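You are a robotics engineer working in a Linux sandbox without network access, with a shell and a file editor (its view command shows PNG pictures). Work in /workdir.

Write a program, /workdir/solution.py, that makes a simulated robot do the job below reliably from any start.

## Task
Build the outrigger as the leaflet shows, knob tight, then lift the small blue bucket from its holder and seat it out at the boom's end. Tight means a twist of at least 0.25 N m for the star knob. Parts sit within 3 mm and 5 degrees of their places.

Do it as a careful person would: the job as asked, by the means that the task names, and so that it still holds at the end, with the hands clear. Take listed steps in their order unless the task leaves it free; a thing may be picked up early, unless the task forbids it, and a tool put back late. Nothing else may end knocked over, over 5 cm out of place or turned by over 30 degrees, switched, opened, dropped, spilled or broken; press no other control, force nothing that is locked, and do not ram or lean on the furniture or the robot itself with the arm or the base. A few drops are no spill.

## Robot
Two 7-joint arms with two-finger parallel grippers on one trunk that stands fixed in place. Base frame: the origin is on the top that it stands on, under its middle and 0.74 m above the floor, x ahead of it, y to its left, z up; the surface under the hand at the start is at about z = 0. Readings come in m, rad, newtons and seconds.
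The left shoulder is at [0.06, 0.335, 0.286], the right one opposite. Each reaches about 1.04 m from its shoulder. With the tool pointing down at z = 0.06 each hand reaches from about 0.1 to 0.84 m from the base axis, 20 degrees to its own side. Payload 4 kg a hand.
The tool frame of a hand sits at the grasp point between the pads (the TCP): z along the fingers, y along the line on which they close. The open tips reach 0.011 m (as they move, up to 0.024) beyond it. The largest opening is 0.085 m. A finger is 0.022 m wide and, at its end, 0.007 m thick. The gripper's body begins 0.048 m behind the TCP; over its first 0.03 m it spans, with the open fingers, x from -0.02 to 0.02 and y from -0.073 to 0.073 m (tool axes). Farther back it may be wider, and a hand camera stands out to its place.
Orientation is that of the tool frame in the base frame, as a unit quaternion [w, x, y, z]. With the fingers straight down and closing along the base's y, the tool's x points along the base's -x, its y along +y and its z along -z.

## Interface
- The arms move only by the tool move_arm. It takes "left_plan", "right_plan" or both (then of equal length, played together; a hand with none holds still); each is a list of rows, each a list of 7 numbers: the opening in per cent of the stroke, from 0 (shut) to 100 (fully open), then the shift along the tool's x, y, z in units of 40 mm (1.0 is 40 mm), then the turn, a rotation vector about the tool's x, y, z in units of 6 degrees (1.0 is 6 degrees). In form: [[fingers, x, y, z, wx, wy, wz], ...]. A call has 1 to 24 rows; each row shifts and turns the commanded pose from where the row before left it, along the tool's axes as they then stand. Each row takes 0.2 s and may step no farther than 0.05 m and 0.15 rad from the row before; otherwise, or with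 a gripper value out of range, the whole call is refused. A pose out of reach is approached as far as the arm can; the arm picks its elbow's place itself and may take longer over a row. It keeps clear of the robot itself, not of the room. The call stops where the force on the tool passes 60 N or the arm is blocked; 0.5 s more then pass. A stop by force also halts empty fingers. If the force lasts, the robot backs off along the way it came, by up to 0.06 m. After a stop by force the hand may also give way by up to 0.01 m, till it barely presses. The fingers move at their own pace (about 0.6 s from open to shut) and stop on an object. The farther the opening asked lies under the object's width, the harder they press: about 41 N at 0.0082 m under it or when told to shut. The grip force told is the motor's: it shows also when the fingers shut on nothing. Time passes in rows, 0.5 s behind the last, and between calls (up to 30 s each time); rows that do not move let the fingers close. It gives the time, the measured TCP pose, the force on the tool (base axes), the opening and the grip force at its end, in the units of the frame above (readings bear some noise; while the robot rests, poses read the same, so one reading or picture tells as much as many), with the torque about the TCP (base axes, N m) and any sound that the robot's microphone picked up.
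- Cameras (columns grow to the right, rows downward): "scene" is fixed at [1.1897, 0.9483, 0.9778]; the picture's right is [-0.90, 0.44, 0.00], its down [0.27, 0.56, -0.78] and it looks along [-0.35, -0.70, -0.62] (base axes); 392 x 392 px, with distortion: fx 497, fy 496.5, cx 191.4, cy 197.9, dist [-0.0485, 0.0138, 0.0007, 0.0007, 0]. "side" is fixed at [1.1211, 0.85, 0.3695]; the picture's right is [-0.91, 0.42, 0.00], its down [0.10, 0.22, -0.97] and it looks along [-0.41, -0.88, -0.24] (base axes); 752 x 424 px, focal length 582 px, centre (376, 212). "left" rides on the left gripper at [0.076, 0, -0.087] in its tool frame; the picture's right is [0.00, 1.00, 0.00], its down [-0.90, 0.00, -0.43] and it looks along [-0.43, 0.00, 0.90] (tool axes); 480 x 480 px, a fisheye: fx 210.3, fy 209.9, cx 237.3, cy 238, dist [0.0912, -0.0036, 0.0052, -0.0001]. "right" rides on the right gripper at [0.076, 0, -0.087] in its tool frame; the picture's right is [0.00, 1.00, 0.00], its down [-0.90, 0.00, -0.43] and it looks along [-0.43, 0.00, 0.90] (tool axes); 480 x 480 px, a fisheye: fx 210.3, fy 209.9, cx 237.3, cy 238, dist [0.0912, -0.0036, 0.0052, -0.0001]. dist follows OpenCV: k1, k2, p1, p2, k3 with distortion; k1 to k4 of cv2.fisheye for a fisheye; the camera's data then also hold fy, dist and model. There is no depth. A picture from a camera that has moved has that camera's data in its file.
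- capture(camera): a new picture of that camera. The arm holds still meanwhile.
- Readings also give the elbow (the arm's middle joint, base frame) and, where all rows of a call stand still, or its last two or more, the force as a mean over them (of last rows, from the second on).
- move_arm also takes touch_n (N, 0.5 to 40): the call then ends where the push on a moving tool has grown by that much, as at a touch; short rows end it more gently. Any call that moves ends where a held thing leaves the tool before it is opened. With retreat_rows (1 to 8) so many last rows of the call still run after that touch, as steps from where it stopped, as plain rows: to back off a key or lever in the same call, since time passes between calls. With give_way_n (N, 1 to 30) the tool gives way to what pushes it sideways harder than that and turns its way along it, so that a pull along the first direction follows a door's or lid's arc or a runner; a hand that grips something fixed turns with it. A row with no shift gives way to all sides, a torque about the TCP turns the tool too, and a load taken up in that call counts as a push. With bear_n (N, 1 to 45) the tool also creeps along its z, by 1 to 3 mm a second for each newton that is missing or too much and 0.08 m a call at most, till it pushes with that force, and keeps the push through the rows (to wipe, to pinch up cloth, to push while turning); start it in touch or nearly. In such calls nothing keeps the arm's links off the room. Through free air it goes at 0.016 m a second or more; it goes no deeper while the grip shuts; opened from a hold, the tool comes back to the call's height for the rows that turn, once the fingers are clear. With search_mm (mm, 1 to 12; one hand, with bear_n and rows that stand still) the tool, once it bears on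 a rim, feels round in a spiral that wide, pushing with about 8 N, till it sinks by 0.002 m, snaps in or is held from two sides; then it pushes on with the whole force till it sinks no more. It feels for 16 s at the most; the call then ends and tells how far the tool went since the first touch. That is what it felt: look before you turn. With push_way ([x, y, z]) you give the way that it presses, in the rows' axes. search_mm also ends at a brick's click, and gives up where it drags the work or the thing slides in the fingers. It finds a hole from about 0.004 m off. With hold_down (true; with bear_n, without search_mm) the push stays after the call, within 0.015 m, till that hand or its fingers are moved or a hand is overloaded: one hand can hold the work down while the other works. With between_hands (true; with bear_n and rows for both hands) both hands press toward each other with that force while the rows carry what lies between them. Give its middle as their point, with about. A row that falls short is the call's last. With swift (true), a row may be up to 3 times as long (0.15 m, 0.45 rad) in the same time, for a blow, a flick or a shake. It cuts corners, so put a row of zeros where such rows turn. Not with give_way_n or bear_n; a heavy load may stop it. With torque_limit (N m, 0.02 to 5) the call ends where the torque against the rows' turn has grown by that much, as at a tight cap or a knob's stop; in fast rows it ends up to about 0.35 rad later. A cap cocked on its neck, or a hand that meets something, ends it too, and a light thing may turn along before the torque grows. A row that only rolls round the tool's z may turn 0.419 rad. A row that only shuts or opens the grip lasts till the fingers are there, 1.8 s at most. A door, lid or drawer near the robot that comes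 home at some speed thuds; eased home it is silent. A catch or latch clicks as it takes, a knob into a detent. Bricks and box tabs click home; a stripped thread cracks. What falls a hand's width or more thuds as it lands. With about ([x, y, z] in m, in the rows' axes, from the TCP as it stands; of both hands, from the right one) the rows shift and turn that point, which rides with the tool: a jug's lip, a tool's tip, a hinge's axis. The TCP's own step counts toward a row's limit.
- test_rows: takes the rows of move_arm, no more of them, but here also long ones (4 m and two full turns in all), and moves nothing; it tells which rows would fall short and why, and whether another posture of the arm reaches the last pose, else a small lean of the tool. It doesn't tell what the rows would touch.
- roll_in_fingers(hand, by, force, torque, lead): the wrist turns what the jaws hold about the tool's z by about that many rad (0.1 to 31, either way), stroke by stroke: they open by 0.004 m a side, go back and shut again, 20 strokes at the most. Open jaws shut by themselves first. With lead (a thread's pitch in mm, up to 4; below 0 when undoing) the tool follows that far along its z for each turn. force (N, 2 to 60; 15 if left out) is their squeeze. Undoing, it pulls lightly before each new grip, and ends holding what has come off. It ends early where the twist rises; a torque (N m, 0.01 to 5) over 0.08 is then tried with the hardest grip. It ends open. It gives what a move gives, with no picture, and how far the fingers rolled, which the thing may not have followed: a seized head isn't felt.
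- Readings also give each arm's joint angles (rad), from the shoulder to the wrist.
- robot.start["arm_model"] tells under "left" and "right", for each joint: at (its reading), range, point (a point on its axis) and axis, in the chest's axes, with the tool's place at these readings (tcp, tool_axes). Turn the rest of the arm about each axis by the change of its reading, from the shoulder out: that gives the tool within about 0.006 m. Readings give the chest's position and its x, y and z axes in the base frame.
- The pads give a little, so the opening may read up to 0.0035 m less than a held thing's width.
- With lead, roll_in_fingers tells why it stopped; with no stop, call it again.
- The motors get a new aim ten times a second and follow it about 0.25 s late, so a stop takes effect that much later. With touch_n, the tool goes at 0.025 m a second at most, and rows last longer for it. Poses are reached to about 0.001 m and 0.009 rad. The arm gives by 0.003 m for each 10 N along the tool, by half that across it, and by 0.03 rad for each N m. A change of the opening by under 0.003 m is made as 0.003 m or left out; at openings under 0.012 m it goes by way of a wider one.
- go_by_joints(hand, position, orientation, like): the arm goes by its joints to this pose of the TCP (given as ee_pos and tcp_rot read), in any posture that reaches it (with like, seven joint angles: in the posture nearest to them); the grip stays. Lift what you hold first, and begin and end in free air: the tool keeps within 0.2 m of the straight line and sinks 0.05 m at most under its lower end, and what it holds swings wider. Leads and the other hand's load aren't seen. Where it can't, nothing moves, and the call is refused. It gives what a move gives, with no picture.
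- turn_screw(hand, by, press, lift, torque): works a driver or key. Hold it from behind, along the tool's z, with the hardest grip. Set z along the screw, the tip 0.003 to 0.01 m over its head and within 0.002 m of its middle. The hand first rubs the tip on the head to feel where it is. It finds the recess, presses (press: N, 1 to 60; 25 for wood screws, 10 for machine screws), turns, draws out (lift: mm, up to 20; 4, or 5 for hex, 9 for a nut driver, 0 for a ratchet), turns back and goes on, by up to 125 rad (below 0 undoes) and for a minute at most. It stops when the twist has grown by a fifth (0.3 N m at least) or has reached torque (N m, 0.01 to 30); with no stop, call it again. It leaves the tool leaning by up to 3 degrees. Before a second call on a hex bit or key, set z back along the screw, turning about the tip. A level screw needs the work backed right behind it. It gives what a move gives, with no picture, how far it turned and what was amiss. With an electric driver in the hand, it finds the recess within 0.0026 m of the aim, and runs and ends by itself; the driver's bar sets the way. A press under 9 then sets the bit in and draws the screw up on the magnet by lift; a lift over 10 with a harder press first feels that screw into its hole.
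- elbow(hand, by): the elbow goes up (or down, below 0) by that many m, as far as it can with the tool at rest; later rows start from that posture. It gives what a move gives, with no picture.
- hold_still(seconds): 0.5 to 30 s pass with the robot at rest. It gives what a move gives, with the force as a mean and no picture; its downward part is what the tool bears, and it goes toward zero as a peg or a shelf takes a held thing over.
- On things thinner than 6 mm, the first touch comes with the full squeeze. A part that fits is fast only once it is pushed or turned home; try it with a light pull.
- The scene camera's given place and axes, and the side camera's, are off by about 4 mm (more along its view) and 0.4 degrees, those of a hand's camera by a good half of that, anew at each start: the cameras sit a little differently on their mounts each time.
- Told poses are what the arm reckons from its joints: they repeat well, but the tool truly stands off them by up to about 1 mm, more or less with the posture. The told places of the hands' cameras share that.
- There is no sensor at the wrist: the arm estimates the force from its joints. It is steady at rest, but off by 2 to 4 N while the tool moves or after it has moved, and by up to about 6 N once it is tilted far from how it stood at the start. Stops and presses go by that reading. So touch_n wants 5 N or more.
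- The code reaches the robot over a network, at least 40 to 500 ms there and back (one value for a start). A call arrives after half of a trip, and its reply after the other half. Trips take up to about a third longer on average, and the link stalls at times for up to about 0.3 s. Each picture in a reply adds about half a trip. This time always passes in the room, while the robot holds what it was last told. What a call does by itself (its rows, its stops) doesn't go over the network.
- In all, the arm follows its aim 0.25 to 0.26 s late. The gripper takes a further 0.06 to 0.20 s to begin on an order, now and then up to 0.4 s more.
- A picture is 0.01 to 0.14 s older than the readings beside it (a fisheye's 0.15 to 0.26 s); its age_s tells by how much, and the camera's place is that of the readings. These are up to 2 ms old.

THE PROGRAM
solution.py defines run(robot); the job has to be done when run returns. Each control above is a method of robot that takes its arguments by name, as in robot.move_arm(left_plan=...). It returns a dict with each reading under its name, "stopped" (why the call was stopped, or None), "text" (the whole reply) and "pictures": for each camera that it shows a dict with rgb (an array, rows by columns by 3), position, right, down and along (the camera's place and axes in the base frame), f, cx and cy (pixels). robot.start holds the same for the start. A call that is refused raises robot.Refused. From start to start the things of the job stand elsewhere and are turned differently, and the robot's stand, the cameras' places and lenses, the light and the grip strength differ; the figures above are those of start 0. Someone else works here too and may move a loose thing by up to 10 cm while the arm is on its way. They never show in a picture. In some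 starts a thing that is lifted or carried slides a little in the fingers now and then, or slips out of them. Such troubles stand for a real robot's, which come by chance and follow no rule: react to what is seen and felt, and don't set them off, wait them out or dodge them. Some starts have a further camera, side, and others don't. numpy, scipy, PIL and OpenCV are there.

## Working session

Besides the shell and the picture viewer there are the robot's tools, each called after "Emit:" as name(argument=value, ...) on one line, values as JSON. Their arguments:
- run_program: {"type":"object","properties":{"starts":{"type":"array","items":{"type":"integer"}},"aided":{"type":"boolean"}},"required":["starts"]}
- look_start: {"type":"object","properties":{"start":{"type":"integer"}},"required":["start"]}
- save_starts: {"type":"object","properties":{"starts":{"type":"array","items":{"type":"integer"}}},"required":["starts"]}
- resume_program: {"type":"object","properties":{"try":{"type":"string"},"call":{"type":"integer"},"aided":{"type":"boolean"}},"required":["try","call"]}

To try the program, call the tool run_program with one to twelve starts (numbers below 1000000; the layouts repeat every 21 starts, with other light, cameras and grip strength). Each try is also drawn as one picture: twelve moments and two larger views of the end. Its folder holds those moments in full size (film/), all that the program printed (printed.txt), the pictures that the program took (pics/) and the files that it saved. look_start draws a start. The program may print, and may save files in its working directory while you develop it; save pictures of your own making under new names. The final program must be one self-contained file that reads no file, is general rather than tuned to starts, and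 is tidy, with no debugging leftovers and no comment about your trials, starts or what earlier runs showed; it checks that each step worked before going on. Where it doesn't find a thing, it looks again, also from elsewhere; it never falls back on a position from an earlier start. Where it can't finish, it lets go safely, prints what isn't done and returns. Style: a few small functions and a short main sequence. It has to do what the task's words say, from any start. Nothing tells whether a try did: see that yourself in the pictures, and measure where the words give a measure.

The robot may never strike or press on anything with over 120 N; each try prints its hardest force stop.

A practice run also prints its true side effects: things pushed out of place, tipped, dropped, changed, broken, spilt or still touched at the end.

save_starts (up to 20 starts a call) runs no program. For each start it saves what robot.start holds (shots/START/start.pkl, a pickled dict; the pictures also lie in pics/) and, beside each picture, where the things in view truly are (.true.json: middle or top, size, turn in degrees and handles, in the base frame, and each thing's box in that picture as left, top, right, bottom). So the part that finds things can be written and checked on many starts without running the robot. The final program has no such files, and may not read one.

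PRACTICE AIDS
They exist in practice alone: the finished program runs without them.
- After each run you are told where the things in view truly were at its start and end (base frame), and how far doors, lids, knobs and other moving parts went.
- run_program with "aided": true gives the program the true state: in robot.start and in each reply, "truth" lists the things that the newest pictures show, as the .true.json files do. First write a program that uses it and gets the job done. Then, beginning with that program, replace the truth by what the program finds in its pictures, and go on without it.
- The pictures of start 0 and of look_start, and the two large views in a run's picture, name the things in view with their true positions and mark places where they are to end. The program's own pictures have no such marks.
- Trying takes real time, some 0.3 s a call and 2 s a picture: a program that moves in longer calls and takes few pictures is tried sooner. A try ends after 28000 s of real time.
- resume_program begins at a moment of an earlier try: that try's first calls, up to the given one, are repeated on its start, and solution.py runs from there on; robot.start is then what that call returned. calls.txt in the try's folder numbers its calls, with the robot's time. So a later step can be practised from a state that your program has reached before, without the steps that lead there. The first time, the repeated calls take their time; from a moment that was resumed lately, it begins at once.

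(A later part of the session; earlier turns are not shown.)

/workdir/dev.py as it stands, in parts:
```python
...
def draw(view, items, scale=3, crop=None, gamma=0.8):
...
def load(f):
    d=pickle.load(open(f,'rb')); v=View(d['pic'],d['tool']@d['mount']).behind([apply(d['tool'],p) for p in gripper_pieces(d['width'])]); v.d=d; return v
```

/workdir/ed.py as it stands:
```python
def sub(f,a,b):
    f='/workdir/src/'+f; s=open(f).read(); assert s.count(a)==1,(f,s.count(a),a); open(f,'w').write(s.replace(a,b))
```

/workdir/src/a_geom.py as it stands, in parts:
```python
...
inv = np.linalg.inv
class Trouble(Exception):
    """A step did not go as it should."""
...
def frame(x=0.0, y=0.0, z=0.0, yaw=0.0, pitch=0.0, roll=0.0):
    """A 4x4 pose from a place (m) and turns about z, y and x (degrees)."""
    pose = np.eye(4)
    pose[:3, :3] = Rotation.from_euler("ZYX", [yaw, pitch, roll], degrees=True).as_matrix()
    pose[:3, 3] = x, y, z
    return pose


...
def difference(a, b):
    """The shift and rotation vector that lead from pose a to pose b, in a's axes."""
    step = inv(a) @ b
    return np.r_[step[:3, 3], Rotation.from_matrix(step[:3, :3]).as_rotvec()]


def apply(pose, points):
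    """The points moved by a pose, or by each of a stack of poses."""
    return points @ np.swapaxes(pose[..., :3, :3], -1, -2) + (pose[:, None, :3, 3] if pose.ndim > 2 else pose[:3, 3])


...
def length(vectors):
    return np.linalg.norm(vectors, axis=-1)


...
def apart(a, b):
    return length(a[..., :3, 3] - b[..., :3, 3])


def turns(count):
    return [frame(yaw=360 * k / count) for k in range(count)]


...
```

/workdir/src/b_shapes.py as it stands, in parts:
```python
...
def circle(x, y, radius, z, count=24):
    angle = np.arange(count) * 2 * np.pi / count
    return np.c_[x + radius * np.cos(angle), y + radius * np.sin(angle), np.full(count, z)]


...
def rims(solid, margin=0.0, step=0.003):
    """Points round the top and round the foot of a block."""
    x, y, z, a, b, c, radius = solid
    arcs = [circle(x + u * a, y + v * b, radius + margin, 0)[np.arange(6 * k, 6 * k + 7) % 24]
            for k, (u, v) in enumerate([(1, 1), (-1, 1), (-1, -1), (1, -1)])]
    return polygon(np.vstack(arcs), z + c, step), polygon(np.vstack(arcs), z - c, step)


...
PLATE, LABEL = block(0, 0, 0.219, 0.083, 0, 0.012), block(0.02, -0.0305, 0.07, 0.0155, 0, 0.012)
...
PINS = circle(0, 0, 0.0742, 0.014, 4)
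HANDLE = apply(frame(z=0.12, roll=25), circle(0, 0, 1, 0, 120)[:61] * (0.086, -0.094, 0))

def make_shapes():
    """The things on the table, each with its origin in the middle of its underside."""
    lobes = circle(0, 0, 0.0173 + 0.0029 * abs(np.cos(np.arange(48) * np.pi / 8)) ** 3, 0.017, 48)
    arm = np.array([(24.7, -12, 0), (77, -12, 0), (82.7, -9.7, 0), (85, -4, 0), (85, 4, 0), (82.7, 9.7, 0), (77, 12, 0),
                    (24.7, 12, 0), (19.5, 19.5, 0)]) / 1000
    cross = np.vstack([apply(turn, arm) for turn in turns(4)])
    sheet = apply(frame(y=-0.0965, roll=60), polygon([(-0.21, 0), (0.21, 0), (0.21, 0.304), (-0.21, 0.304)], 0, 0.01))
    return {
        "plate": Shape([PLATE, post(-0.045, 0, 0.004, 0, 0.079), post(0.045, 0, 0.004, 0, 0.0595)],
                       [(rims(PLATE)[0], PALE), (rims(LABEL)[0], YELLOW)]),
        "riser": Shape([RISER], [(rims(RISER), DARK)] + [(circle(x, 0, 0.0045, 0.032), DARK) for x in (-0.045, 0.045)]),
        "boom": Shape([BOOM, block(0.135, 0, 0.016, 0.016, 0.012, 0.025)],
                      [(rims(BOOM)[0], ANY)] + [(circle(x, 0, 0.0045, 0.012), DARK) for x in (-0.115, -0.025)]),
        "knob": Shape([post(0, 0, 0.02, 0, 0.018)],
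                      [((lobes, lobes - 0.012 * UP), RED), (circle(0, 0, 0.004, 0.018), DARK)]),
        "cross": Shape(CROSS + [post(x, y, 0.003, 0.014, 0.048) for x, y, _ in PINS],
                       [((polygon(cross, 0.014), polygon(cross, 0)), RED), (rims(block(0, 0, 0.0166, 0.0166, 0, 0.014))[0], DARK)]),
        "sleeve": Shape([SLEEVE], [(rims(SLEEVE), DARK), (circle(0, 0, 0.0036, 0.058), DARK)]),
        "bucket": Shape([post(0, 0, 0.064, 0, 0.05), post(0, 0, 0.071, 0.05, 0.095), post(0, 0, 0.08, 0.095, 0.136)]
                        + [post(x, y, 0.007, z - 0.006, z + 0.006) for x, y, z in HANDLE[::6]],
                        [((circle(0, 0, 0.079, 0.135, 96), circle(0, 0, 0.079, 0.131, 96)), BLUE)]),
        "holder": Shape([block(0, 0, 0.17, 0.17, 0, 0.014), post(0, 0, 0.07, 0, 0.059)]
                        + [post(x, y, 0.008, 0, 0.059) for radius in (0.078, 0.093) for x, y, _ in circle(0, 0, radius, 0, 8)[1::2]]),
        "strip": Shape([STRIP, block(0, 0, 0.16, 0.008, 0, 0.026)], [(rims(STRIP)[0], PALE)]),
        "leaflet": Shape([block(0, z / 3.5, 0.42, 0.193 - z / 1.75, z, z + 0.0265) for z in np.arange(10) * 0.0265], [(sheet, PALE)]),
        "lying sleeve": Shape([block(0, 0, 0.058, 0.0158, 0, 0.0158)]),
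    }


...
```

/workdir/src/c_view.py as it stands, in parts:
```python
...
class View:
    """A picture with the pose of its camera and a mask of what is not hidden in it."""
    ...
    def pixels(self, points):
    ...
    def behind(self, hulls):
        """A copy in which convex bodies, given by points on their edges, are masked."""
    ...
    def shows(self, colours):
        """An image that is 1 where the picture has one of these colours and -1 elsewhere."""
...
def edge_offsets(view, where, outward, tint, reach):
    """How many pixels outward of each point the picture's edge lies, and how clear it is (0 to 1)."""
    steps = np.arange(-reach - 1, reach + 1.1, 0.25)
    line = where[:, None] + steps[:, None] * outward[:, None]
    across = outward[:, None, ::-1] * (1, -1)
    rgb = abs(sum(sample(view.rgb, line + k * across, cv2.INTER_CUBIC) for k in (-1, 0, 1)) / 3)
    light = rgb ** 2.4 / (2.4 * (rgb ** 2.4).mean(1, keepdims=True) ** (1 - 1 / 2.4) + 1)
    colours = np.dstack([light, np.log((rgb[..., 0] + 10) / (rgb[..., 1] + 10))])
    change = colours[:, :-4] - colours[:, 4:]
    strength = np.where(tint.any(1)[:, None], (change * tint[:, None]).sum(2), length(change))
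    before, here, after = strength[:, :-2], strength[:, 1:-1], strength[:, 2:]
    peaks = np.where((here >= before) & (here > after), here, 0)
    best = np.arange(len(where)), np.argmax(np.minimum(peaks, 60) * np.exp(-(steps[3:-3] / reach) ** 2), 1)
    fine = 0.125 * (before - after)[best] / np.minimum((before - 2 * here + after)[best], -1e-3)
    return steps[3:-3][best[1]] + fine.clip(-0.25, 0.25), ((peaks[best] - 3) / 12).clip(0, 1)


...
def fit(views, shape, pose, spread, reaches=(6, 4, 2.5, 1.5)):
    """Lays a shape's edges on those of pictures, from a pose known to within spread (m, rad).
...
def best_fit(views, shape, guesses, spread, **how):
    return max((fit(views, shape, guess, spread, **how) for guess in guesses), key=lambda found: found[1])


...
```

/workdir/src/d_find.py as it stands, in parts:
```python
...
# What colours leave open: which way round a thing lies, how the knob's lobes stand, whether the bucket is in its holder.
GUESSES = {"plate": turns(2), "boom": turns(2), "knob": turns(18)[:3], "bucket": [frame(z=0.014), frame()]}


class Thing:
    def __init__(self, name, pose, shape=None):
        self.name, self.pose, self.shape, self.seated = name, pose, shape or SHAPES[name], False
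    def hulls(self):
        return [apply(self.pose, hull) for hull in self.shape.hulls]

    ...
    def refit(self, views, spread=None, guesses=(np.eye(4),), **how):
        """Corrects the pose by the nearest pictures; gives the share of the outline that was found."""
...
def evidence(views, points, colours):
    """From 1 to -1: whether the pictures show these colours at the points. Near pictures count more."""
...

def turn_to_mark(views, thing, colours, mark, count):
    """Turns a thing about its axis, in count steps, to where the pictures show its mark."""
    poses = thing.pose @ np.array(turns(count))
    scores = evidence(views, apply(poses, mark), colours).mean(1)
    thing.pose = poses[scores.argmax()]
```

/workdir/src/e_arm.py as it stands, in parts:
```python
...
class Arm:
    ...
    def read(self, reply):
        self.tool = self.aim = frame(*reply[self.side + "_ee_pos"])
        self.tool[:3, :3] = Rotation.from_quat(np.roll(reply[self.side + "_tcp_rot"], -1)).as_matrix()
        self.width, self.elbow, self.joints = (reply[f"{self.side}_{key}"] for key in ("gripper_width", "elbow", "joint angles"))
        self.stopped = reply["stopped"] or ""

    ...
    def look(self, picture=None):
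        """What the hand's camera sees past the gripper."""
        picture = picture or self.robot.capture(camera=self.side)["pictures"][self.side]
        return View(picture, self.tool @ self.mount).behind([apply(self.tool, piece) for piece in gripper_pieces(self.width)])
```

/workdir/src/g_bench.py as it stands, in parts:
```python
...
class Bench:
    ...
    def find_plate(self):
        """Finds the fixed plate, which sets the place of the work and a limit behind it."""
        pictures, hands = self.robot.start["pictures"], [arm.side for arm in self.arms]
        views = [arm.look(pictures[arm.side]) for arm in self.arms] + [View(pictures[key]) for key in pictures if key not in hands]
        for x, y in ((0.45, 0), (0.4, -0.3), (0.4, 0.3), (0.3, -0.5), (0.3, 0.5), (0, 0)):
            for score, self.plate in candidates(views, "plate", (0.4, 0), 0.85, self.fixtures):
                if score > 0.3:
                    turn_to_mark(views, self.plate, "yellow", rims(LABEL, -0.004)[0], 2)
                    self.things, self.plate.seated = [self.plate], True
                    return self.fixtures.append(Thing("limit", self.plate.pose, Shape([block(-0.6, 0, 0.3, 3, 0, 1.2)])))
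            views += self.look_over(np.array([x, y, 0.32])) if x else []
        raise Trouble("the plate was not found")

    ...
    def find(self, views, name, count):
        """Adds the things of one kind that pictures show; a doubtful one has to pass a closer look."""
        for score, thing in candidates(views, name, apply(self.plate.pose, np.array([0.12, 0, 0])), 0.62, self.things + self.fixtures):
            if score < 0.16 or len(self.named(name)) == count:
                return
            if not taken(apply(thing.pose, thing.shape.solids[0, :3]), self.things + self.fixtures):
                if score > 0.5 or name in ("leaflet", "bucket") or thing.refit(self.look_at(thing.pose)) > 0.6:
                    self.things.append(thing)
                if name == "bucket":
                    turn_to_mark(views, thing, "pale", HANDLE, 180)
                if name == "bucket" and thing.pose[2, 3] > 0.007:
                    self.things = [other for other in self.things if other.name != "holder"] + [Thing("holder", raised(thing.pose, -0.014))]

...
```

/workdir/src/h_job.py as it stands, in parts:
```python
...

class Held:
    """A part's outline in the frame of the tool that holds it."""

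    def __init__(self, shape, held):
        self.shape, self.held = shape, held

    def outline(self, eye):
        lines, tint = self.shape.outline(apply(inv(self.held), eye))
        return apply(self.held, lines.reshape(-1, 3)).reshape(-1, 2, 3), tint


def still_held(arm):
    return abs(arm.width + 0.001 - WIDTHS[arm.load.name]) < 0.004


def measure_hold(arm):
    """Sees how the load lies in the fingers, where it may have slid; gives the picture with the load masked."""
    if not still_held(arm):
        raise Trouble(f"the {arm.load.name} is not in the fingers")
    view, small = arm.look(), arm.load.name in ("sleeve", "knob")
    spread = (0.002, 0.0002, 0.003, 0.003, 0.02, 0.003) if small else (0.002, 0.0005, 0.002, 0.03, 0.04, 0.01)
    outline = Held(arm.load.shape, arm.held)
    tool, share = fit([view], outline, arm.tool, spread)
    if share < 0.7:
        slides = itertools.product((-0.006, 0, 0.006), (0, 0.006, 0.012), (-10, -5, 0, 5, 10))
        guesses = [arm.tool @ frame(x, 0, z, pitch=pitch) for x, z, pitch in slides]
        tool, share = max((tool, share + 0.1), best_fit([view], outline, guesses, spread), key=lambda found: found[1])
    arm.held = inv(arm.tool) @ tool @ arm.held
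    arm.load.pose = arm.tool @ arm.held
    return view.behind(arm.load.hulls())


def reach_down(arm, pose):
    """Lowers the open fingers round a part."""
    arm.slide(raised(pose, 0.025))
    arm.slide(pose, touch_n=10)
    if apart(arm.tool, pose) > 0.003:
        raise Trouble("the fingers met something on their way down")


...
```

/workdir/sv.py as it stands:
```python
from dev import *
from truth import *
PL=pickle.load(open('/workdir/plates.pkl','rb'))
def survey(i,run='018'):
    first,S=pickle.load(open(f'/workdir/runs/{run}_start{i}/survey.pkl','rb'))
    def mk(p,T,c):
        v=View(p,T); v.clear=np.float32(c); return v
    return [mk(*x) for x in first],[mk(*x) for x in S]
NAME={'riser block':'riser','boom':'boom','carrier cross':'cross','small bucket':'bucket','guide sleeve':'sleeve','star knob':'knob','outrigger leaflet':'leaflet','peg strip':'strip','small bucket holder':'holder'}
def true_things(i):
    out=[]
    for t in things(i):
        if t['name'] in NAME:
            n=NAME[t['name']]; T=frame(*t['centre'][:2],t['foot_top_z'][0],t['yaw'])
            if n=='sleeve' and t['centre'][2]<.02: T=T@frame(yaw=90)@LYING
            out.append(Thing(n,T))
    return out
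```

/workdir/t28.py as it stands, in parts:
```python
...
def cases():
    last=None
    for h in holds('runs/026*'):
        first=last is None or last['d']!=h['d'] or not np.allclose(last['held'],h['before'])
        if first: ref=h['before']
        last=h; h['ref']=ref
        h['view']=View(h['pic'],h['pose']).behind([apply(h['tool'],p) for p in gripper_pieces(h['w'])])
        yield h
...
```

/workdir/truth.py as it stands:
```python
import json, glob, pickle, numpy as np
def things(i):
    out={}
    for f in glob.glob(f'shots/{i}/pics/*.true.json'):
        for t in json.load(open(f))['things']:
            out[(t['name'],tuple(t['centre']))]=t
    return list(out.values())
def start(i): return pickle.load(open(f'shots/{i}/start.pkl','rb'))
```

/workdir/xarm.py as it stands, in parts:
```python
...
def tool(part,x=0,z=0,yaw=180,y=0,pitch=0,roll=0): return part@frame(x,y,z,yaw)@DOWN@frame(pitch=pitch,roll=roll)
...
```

```bash
cd /workdir && python3 - <<'EOF'
from ed import sub
sub('c_view.py','''    light = rgb ** 2.4 / (2.4 * (rgb ** 2.4).mean(1, keepdims=True) ** (1 - 1 / 2.4) + 1)
    colours = np.dstack([light, np.log((rgb[..., 0] + 10) / (rgb[..., 1] + 10))])
    change = colours[:, :-4] - colours[:, 4:]
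    strength = np.where(tint.any(1)[:, None], (change * tint[:, None]).sum(2), length(change))
''','''    tinted = (np.dstack([rgb, np.log((rgb[..., 0] + 10) / (rgb[..., 1] + 10))]) * tint[:, None]).sum(2)
    light = rgb ** 2 / (2 * rgb.mean(1, keepdims=True) + 1)
    strength = np.where(tint.any(1)[:, None], tinted[:, :-4] - tinted[:, 4:], length(light[:, :-4] - light[:, 4:]))
''')
EOF
(python3 t28.py '[(0,0,0),(0,4,0)]' > v/o1.txt 2>&1 & python3 t28.py '[(0,2,6)]' > v/o2.txt 2>&1; wait); cat v/o1.txt v/o2.txt
```

```text
(0, 0, 0) riser   xy 0.5/1.2 z 0.8/1.7 share 0.86/0.92 || xy 0.4/1.1 z 0.8/1.6 share 0.89/0.96
(0, 0, 0) boom    xy 0.8/2.5 z 0.6/1.1 share 0.78/0.98 || xy 0.7/1.1 z 0.3/0.9 share 0.83/1.01
(0, 0, 0) cross   xy 0.4/1.0 z 0.6/1.0 share 0.86/0.89 || xy 0.4/1.0 z 0.6/1.2 share 0.89/0.93
(0, 0, 0) bucket  xy 0.7/1.0 z 0.2/1.3 share 0.75/0.77 || xy 0.7/1.1 z 0.2/1.2 share 0.78/0.82
(0, 0, 0) sleeve  xy 0.5/0.8 z 0.5/0.9 share 0.83/1.00 || xy 0.5/0.8 z 0.5/1.0 share 0.88/1.04
(0, 0, 0) knob    xy 0.6/1.5 z 0.5/2.4 share 0.70/0.82 || xy 0.5/1.1 z 0.5/1.7 share 0.73/0.87
(0, 4, 0) riser   xy 0.5/1.2 z 0.8/1.7 share 0.86/0.91 || xy 0.4/1.2 z 0.8/1.6 share 0.89/0.96
(0, 4, 0) boom    xy 0.8/2.9 z 0.4/1.5 share 0.78/0.98 || xy 0.7/1.1 z 0.3/0.8 share 0.83/1.00
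(0, 4, 0) cross   xy 0.4/1.0 z 0.6/1.0 share 0.86/0.89 || xy 0.4/1.0 z 0.6/1.2 share 0.89/0.93
(0, 4, 0) bucket  xy 0.8/1.5 z 0.7/1.1 share 0.74/0.77 || xy 0.8/1.2 z 0.5/1.0 share 0.78/0.81
(0, 4, 0) sleeve  xy 0.6/1.4 z 0.6/1.3 share 0.83/0.98 || xy 0.4/0.9 z 0.5/1.0 share 0.88/1.04
(0, 4, 0) knob    xy 0.8/1.3 z 0.6/2.1 share 0.72/0.81 || xy 0.6/1.3 z 0.5/2.4 share 0.75/0.84
(0, 2, 6) riser   xy 0.5/1.2 z 0.8/1.7 share 0.86/0.92 || xy 0.5/1.1 z 0.8/1.6 share 0.89/0.96
(0, 2, 6) boom    xy 0.7/5.6 z 0.6/6.5 share 0.72/0.90 || xy 0.7/3.4 z 0.5/2.3 share 0.81/0.99
(0, 2, 6) cross   xy 0.4/1.0 z 0.6/1.0 share 0.86/0.89 || xy 0.4/1.0 z 0.6/1.2 share 0.88/0.92
(0, 2, 6) bucket  xy 0.6/1.4 z 0.7/1.1 share 0.72/0.76 || xy 0.7/1.2 z 0.5/1.1 share 0.76/0.81
(0, 2, 6) sleeve  xy 1.9/2.9 z 2.8/3.6 share 0.77/0.99 || xy 0.5/2.3 z 0.5/2.7 share 0.85/1.02
(0, 2, 6) knob    xy 0.6/1.4 z 1.0/2.0 share 0.71/0.80 || xy 1.0/1.4 z 1.6/3.6 share 0.72/0.81
```

```bash
cd /workdir && python3 - <<'EOF'
from ed import sub
s=open('src/h_job.py').read()
a=s.index('def measure_hold'); b=s.index('def reach_down')
s=s[:a]+'''def measure_hold(arm):
    """Sees how the load lies in the fingers; gives the picture with the load masked.

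    One picture tells little about depth, so a slide to the side has to fit clearly better than a sag."""
    if not still_held(arm):
        raise Trouble(f"the {arm.load.name} is not in the fingers")
    view, small = arm.look(), arm.load.name in ("sleeve", "knob")
    spread = (0.002, 0.0002, 0.003, 0.003, 0.02, 0.003) if small else (0.002, 0.0005, 0.002, 0.03, 0.04, 0.01)
    pads = arm.tool @ frame(pitch=np.degrees(np.arctan2(-arm.tool[2, 0], -arm.tool[2, 2])))
    outline = Held(arm.load.shape, inv(pads) @ arm.tool @ arm.held)
    sagged, share = fit([view], outline, pads, (0.0001, *spread[1:]))
    slid, other_share = best_fit([view], outline, [pads @ slide for slide in SLIDES] if share < 0.7 else [pads], spread)
    arm.load.pose = (slid if other_share > share + 0.07 else sagged) @ outline.held
    arm.held = inv(arm.tool) @ arm.load.pose
    return view.behind(arm.load.hulls())


'''+s[b:]
s=s.replace('''

class Held:''','''SLIDES = [frame(x, 0, z, pitch=pitch) for x in (-0.006, 0, 0.006) for z in (0, 0.006, 0.012) for pitch in range(-10, 11, 5)]


class Held:''',1).replace('0.058)]\n\nSLIDES','0.058)]\nSLIDES')
s=s.replace('0.058)]\nSLIDES','0.058)]\nSLIDES')
open('src/h_job.py','w').write(s)
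EOF
sed -n 1,12p src/h_job.py
cat > t33.py <<'EOF'
from t28 import *
rows=[]
for h in cases():
    if h['name']=='bucket':
        i=int(h['d'].split('start')[1]); yaw=[t for t in things(i) if t['name']=='small bucket'][0]['yaw']
        if np.allclose(h['before'],h['ref']):
            pose=h['tool']@h['held']; e=(yaw-np.degrees(np.arctan2(pose[1,0],pose[0,0]))+180)%360-180; fix=frame(yaw=e)
        pose=h['tool']@h['held']@fix; v=h['view']
        pts=apply(pose,np.array([[x*s,0,.12] for s in(-1,1) for x in (.075,.08,.085,.09,.095)])); px=v.pixels(pts); k=px[:,1].argmin(); c=px[k//5*5+2].astype(int)
        im=draw(v,[],4)
        for p in np.vstack([px,v.pixels(apply(pose,HANDLE[::2]))]): cv2.circle(im,tuple(((p+.5)*4).astype(int).tolist()),1,(0,0,255),-1)
        rows.append(im[max(0,c[1]-35)*4:,max(0,c[0]-48)*4:][:280,:384]); print(i,round(e,1))
cv2.imwrite('v/a.png',np.vstack([np.hstack(rows[0::2][:4]),np.hstack(rows[1::2][:4])]))
EOF
python3 t33.py
```

```text
# ---------------------------------------------------------------- handling parts

# Each part in the leaflet's order: what it goes on, its seat there, and how far above that it enters.
Step = collections.namedtuple("Step", "name base seat entry")
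STEPS = [Step("riser", "plate", frame(z=0.012), 0.067), Step("boom", "plate", frame(0.07, 0, 0.044), 0.035),
         Step("knob", "plate", frame(-0.045, 0, 0.0633), 0.016), Step("cross", "boom", frame(0.135, 0, 0.012), 0.013),
         *[Step("sleeve", "cross", frame(*pin), 0.034) for pin in PINS], Step("bucket", "cross", frame(z=0.014), 0.058)]
SLIDES = [frame(x, 0, z, pitch=pitch) for x in (-0.006, 0, 0.006) for z in (0, 0.006, 0.012) for pitch in range(-10, 11, 5)]


class Held:
    """A part's outline in the frame of the tool that holds it."""
1 -4.1
1 -4.1
2 -4.6
2 -4.6
3 -2.8
3 -2.8
5 -8.7
5 -8.7
8 -4.4
8 -4.4
```

View /workdir/v/a.png

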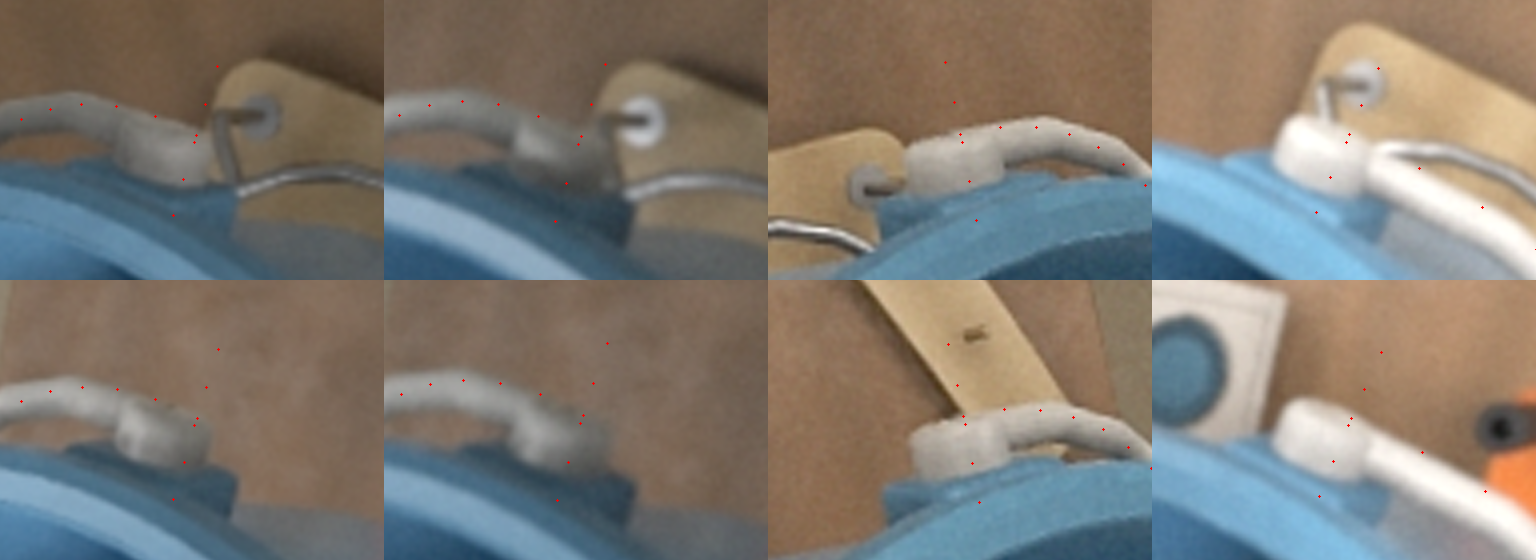

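```bash
cd /workdir && ls -d runs/018* | tr '\n' ' '; cat > t34.py <<'EOF'
from sv import *
def surveys():
    for d in sorted(glob.glob('runs/018_start*')):
        i=int(d.split('start')[1]); yield i,survey(i)[1]
    for d in sorted(glob.glob('runs/026_start*')):
        i=int(d.split('start')[1]); _,_,S=pickle.load(open(d+'/survey01.pkl','rb')); V=[]
        for p,T,c in S: v=View(p,T); v.clear=np.float32(c); V.append(v)
        yield i,V
if __name__=='__main__':
  ims=[]
  for i,V in list(surveys())[-6:-2]:
    b=[t for t in true_things(i) if t.name=='bucket'][0]; b.refit(V); row=[]
    for v in sorted(V,key=lambda v:apart(v.pose,b.pose))[:3]:
        c=v.pixels(apply(b.pose,np.array([[0,0,.11]])))[0].astype(int); im=draw(v,[],2)
        lab=cv2.resize(v.shows('pale'),None,fx=2,fy=2)>0; im[lab]=(im[lab]*.6+[0,100,100]).astype(np.uint8)
        for p in v.pixels(apply(b.pose,HANDLE[::2])): cv2.circle(im,tuple(((p+.5)*2).astype(int).tolist()),1,(0,0,255),-1)
        row.append(cv2.getRectSubPix(im,(380,300),tuple((c*2.).tolist())))
    ims.append(np.vstack(row))
  cv2.imwrite('v/a.png',np.hstack(ims))
EOF
python3 t34.py
```

```text
runs/018_start0 runs/018_start1 runs/018_start10 runs/018_start2 runs/018_start3 runs/018_start4 runs/018_start5 runs/018_start6 runs/018_start7 runs/018_start8 runs/018_start9 Traceback (most recent call last):
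  File "/workdir/t34.py", line 11, in <module>
    for i,V in list(surveys())[-6:-2]:
               ~~~~^^^^^^^^^^^
  File "/workdir/t34.py", line 6, in surveys
    i=int(d.split('start')[1]); _,_,S=pickle.load(open(d+'/survey01.pkl','rb')); V=[]
                                                  ~~~~^^^^^^^^^^^^^^^^^^^^^^^^
FileNotFoundError: [Errno 2] No such file or directory: 'runs/026_start1/survey01.pkl'
```

View /workdir/v/a.png

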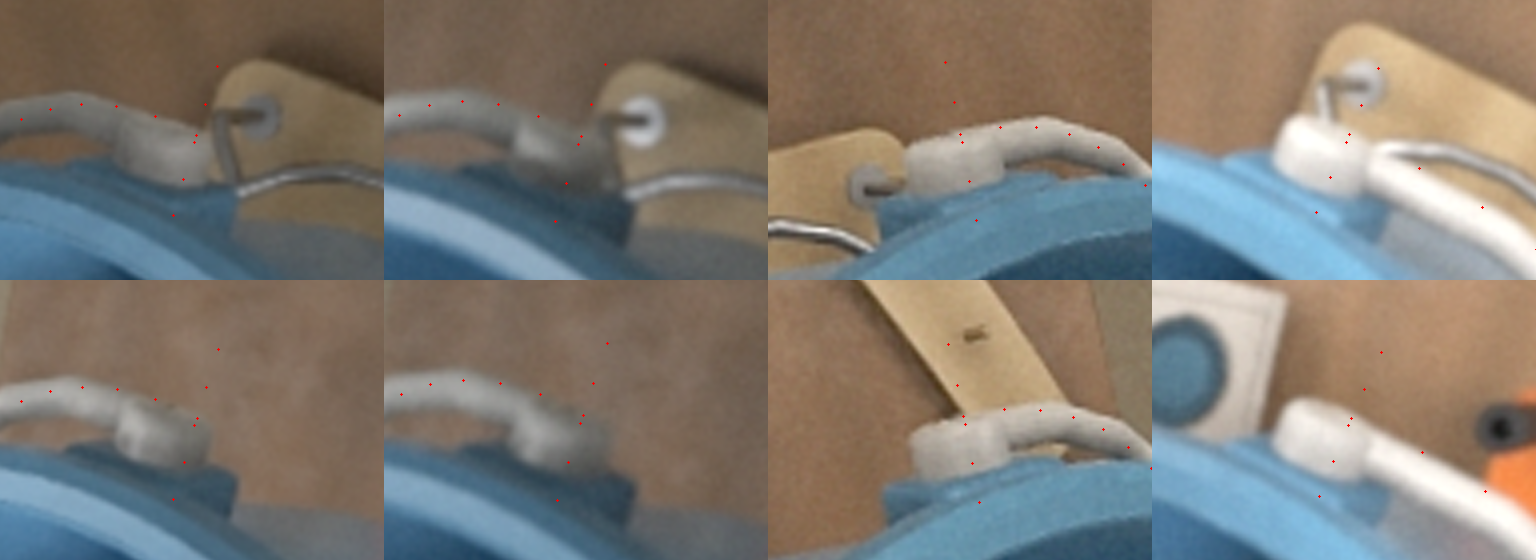

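```bash
cd /workdir && sed -i "s/runs\/026_start\*/runs\/02[89]_start*/; s/\[-6:-2\]/[0:4]/" t34.py && python3 t34.py
```

```text
(no output)
```

View /workdir/v/a.png

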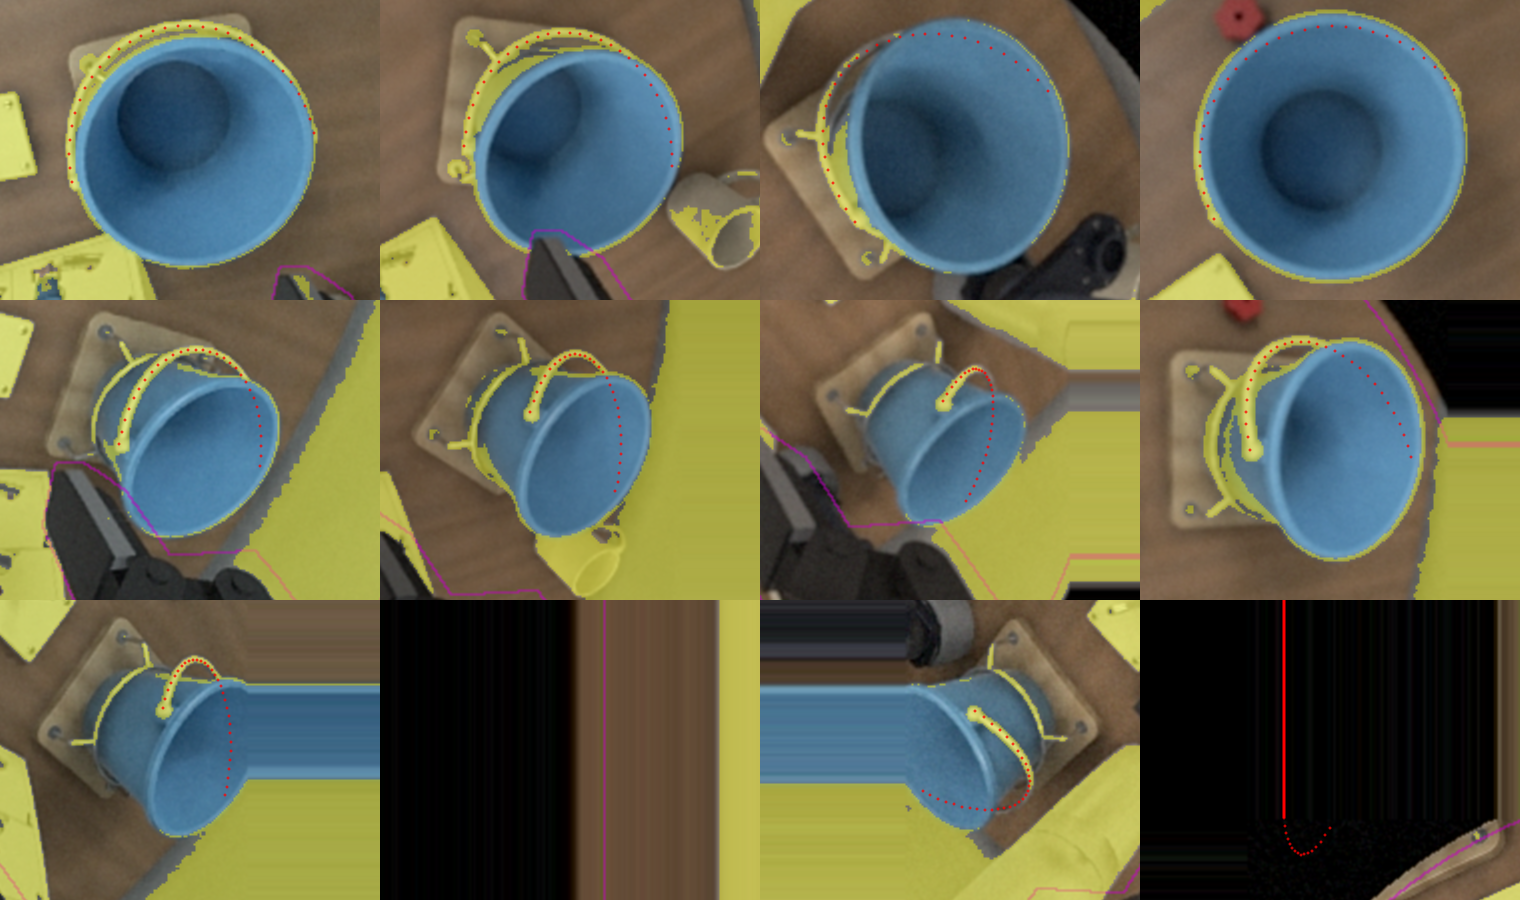

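```bash
cd /workdir && cat > t35.py <<'EOF'
from t34 import *
def turn(views,thing,marks,count):
    poses = thing.pose @ np.array(turns(count))
    sc=sum(evidence(views, apply(poses, mark), colours).mean(1) for colours,mark in marks)
    return poses[sc.argmax()]
S=[(i,V) for i,V in surveys()]
B=[]
for i,V in S:
    b=[t for t in true_things(i) if t.name=='bucket'][0]; y=b.pose.copy(); b.refit(V); b.pose[:3,:3]=y[:3,:3]; B.append(b)
def ear(x,ys,zs): return np.array([(s*x,y,z) for s in(-1,1) for y in ys for z in zs])
for name,marks in {'old':[('pale',HANDLE)],
   'a':[('pale',HANDLE),('pale',ear(.085,(-.002,0,.002),(.119,))),('blue',ear(.08,(.007,.009),(.119,)))],
   'b':[('pale',HANDLE),('pale',HANDLE),('pale',ear(.085,(-.003,0,.003),(.119,))),('blue',ear(.08,(.006,.008,.01),(.119,)))],
   'c':[('pale',np.vstack([HANDLE[::4],ear(.085,(-.002,0,.002),(.119,))])),('blue',ear(.08,(.006,.008,.01),(.119,)))],
   'd':[('pale',HANDLE),('pale',ear(.085,(-.003,0,.003),(.119,)))],
   }.items():
    print(name,[round(mm(difference(b.pose,turn(V,b,marks,360)))[5]) for (i,V),b in zip(S,B)])
EOF
python3 t35.py
```

```text
old [4, 4, 3, 5, 4, 4, 8, 14, 3, 4, 4]
a [3, 3, 2, 3, 3, 5, 4, 1, 2, 2, 2]
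b [4, 2, 2, 3, 3, 5, 4, 3, 3, 2, 2]
c [3, 3, 3, 3, 3, 5, 16, 4, 3, 4, 3]
d [5, 2, 1, 1, 3, 5, 4, 14, 0, 27, 21]
```

```bash
cd /workdir && python3 - <<'EOF'
from sv import *
for i in range(11):
    T={t['name']:t for t in things(i)}; b=T['small bucket']; h=T.get('small bucket handle')
    if h: d=np.array(h['centre'])-b['centre']; print(i,b['yaw'],round(np.degrees(np.arctan2(d[1],d[0]))+90,1),T['small bucket holder']['yaw'])
print(b); print(h)
EOF
```

```text
0 93.0 93.2 93.0
1 98.0 98.6 98.0
2 132.0 132.0 132.0
3 87.0 86.8 87.0Traceback (most recent call last):
  File "<stdin>", line 4, in <module>
KeyError: 'small bucket holder'
```

```bash
cd /workdir && python3 - <<'EOF'
s=open('t35.py').read()
a=s.index("for name,marks"); b=s.index("   }.items()")
s=s[:a]+'''BAIL=apply(frame(z=0.12, yaw=3, roll=25), circle(0, 0, 1, 0, 360) * (0.086, -0.094, 0))
for name,marks in {'a':[('pale',BAIL[:181:3]),('pale',BAIL[[-1,1,179,181]]),('blue',BAIL[[-6,-5,185,186]])],
 'b':[('pale',BAIL[:181:3]),('pale',BAIL[[-2,0,180,182]]),('blue',BAIL[[-6,-5,185,186]])],
 'c':[('pale',BAIL[:181:3]),('pale',BAIL[[-1,1,179,181]]),('blue',BAIL[[-7,-5,185,187]])],
 'd':[('pale',BAIL[:181:3]),('pale',BAIL[[0,180]]),('blue',BAIL[[-5,185]])],
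 'e':[('pale',BAIL[:181:3]),('pale',BAIL[[-1,181]]),('blue',BAIL[[-4,184]])],
'''+s[b:]
open('t35.py','w').write(s)
EOF
python3 t35.py
```

```text
a [0, 0, -1, -1, -1, -2, 3, -1, -1, -2, -1]
b [-1, -1, -1, -2, -1, -2, 1, -1, 0, -2, -2]
c [0, 0, -1, -1, -1, -2, 3, -1, -1, -2, -1]
d [0, 1, 0, 0, 0, -1, 2, -1, 0, -2, 0]
e [0, 0, 0, 0, 0, 0, 1, 0, -1, -1, -1]
```

```bash
cd /workdir && python3 - <<'EOF'
from ed import sub
sub('b_shapes.py','''HANDLE = apply(frame(z=0.12, roll=25), circle(0, 0, 1, 0, 120)[:61] * (0.086, -0.094, 0))''',
'''# The bucket's hanging handle is the first half of this ring, a point for each degree.
HANDLE = apply(frame(z=0.12, yaw=3, roll=25), circle(0, 0, 1, 0, 360) * (0.086, -0.094, 0))''')
sub('b_shapes.py','HANDLE[::6]','HANDLE[:181:18]')
sub('d_find.py','''def turn_to_mark(views, thing, colours, mark, count):
    """Turns a thing about its axis, in count steps, to where the pictures show its mark."""
    poses = thing.pose @ np.array(turns(count))
    scores = evidence(views, apply(poses, mark), colours).mean(1)
    thing.pose = poses[scores.argmax()]''','''def turn_to_marks(views, thing, count):
    """Turns a thing about its axis, in count steps, to where the pictures show its marks."""
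    poses = thing.pose @ np.array(turns(count))
    scores = sum(evidence(views, apply(poses, points), colours).mean(1) for colours, points in MARKS[thing.name])
    thing.pose = poses[scores.argmax()]''')
sub('d_find.py','''[frame(z=0.014), frame()]}
''','''[frame(z=0.014), frame()]}
# Coloured spots that tell how a thing is turned: the plate's label; the handle, its hinges and the wall beside them.
MARKS = {"plate": [("yellow", rims(LABEL, -0.004)[0])],
         "bucket": [("pale", HANDLE[:181:3]), ("pale", HANDLE[[-1, 181]]), ("blue", HANDLE[[-4, 184]])]}
''')
sub('g_bench.py','turn_to_mark(views, self.plate, "yellow", rims(LABEL, -0.004)[0], 2)','turn_to_marks(views, self.plate, 2)')
sub('g_bench.py','turn_to_mark(views, thing, "pale", HANDLE, 180)','turn_to_marks(views, thing, 360)')
EOF
for d in runs/026_start*; do echo == $d; grep -E "^refit.* (boom|riser|cross|bucket) " $d/log.txt | grep -E " (12|44|56|70)\.[0-9]? " | sed -E 's/share.*at//' | awk '!s[$2]++ || $2=="boom"' | cut -c1-100; done
```

```text
== runs/026_start1
refit[9] riser  [-1.2 -0.4 12.   0.   0.  -0. ] ERR [-0.5  0.1 -0.1]
refit[14] boom  [70.1 -0.3 44.  -0.  -0.  -0.1] ERR [ 0.8  1.  -0.6]
refit[23] boom  [69.  -0.5 44.  -0.  -0.   0.1] ERR [-0.3  0.8 -0.6]
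refit[24] cross  [203.9  -0.5  56.   -0.   -0.  179.7] ERR [-0.4  0.2 -0.1]
refit[49] bucket  [202.5  -1.   70.   -0.   -0.   -0.3] ERR [-1.1  0.4 -0.1]
== runs/026_start2
refit[5] riser  [-1.6  1.7 12.  -0.  -0.  -0.2] ERR [ 0.1  0.7 -0.2]
refit[14] boom  [69.7  0.4 44.   0.  -0.  -0.2] ERR [-0.   0.2 -0.7]
refit[23] boom  [69.7  0.1 44.   0.  -0.   0.1] ERR [-0.  -0.1  0.3]
refit[24] cross  [205.1  -0.5  56.   -0.   -0.  179.8] ERR [ 0.3  0.2 -0.2]
refit[49] bucket  [204.7  -2.1  70.   -0.   -0.   -0. ] ERR [-0.1 -0.  -0.2]
== runs/026_start3
refit[5] riser  [-0.9  0.1 12.   0.  -0.   0.8] ERR [ 0.8  0.4 -0.2]
refit[10] boom  [69.8 -0.  44.   0.  -0.   0. ] ERR [ 0.5  0.3 -0.7]
refit[23] boom  [68.6 -0.6 44.   0.  -0.   0.1] ERR [-0.6 -0.2  0.4]
refit[24] cross  [204.   -0.2  56.    0.   -0.  -89.7] ERR [ 0.7  0.1 -0.1]
refit[50] bucket  [205.2  -0.   70.   -0.    0.    0. ] ERR [ 0.9  1.3 -0.1]
== runs/026_start5
refit[5] riser  [ 0.1 -0.4 12.   0.   0.  -0. ] ERR [-0.2 -0.2 -0.1]
refit[12] boom  [69.1 -0.2 44.   0.   0.  -0.6] ERR [-0.4  0.  -0.6]
refit[21] boom  [69.2 -0.9 44.   0.   0.  -0.6] ERR [-0.4 -0.7  0.4]
refit[22] cross  [204.4  -2.7  56.    0.   -0.   -0.6] ERR [ 0.6 -1.2 -0.1]
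refit[47] bucket  [205.9  -2.2  70.   -0.    0.   -0.3] ERR [ 1.3 -1.3 -0.1]
== runs/026_start6
refit[5] riser  [ 0.3  0.4 12.   0.  -0.   0.2] ERR [-0.4 -0.  -0.2]
refit[10] boom  [69.9 -0.5 44.  -0.  -0.  -0.2] ERR [ 1.1  0.1 -0.7]
== runs/026_start8
refit[9] riser  [-0.2 -0.3 12.  -0.   0.  -0.1] ERR [ 0.4  0.4 -0. ]
refit[14] boom  [69.5 -0.2 44.   0.  -0.   0.2] ERR [ 0.8  0.5 -0.5]
refit[23] boom  [68.7 -0.2 44.   0.  -0.   0.3] ERR [-0.   0.6  0.5]
refit[24] cross  [203.6   0.5  56.    0.   -0.   -0.1] ERR [-0.2  0.7 -0. ]
refit[45] bucket  [-266.8   70.1   14.     0.    -0.   -10.5] ERR [-0.4  1.3  0. ]
```

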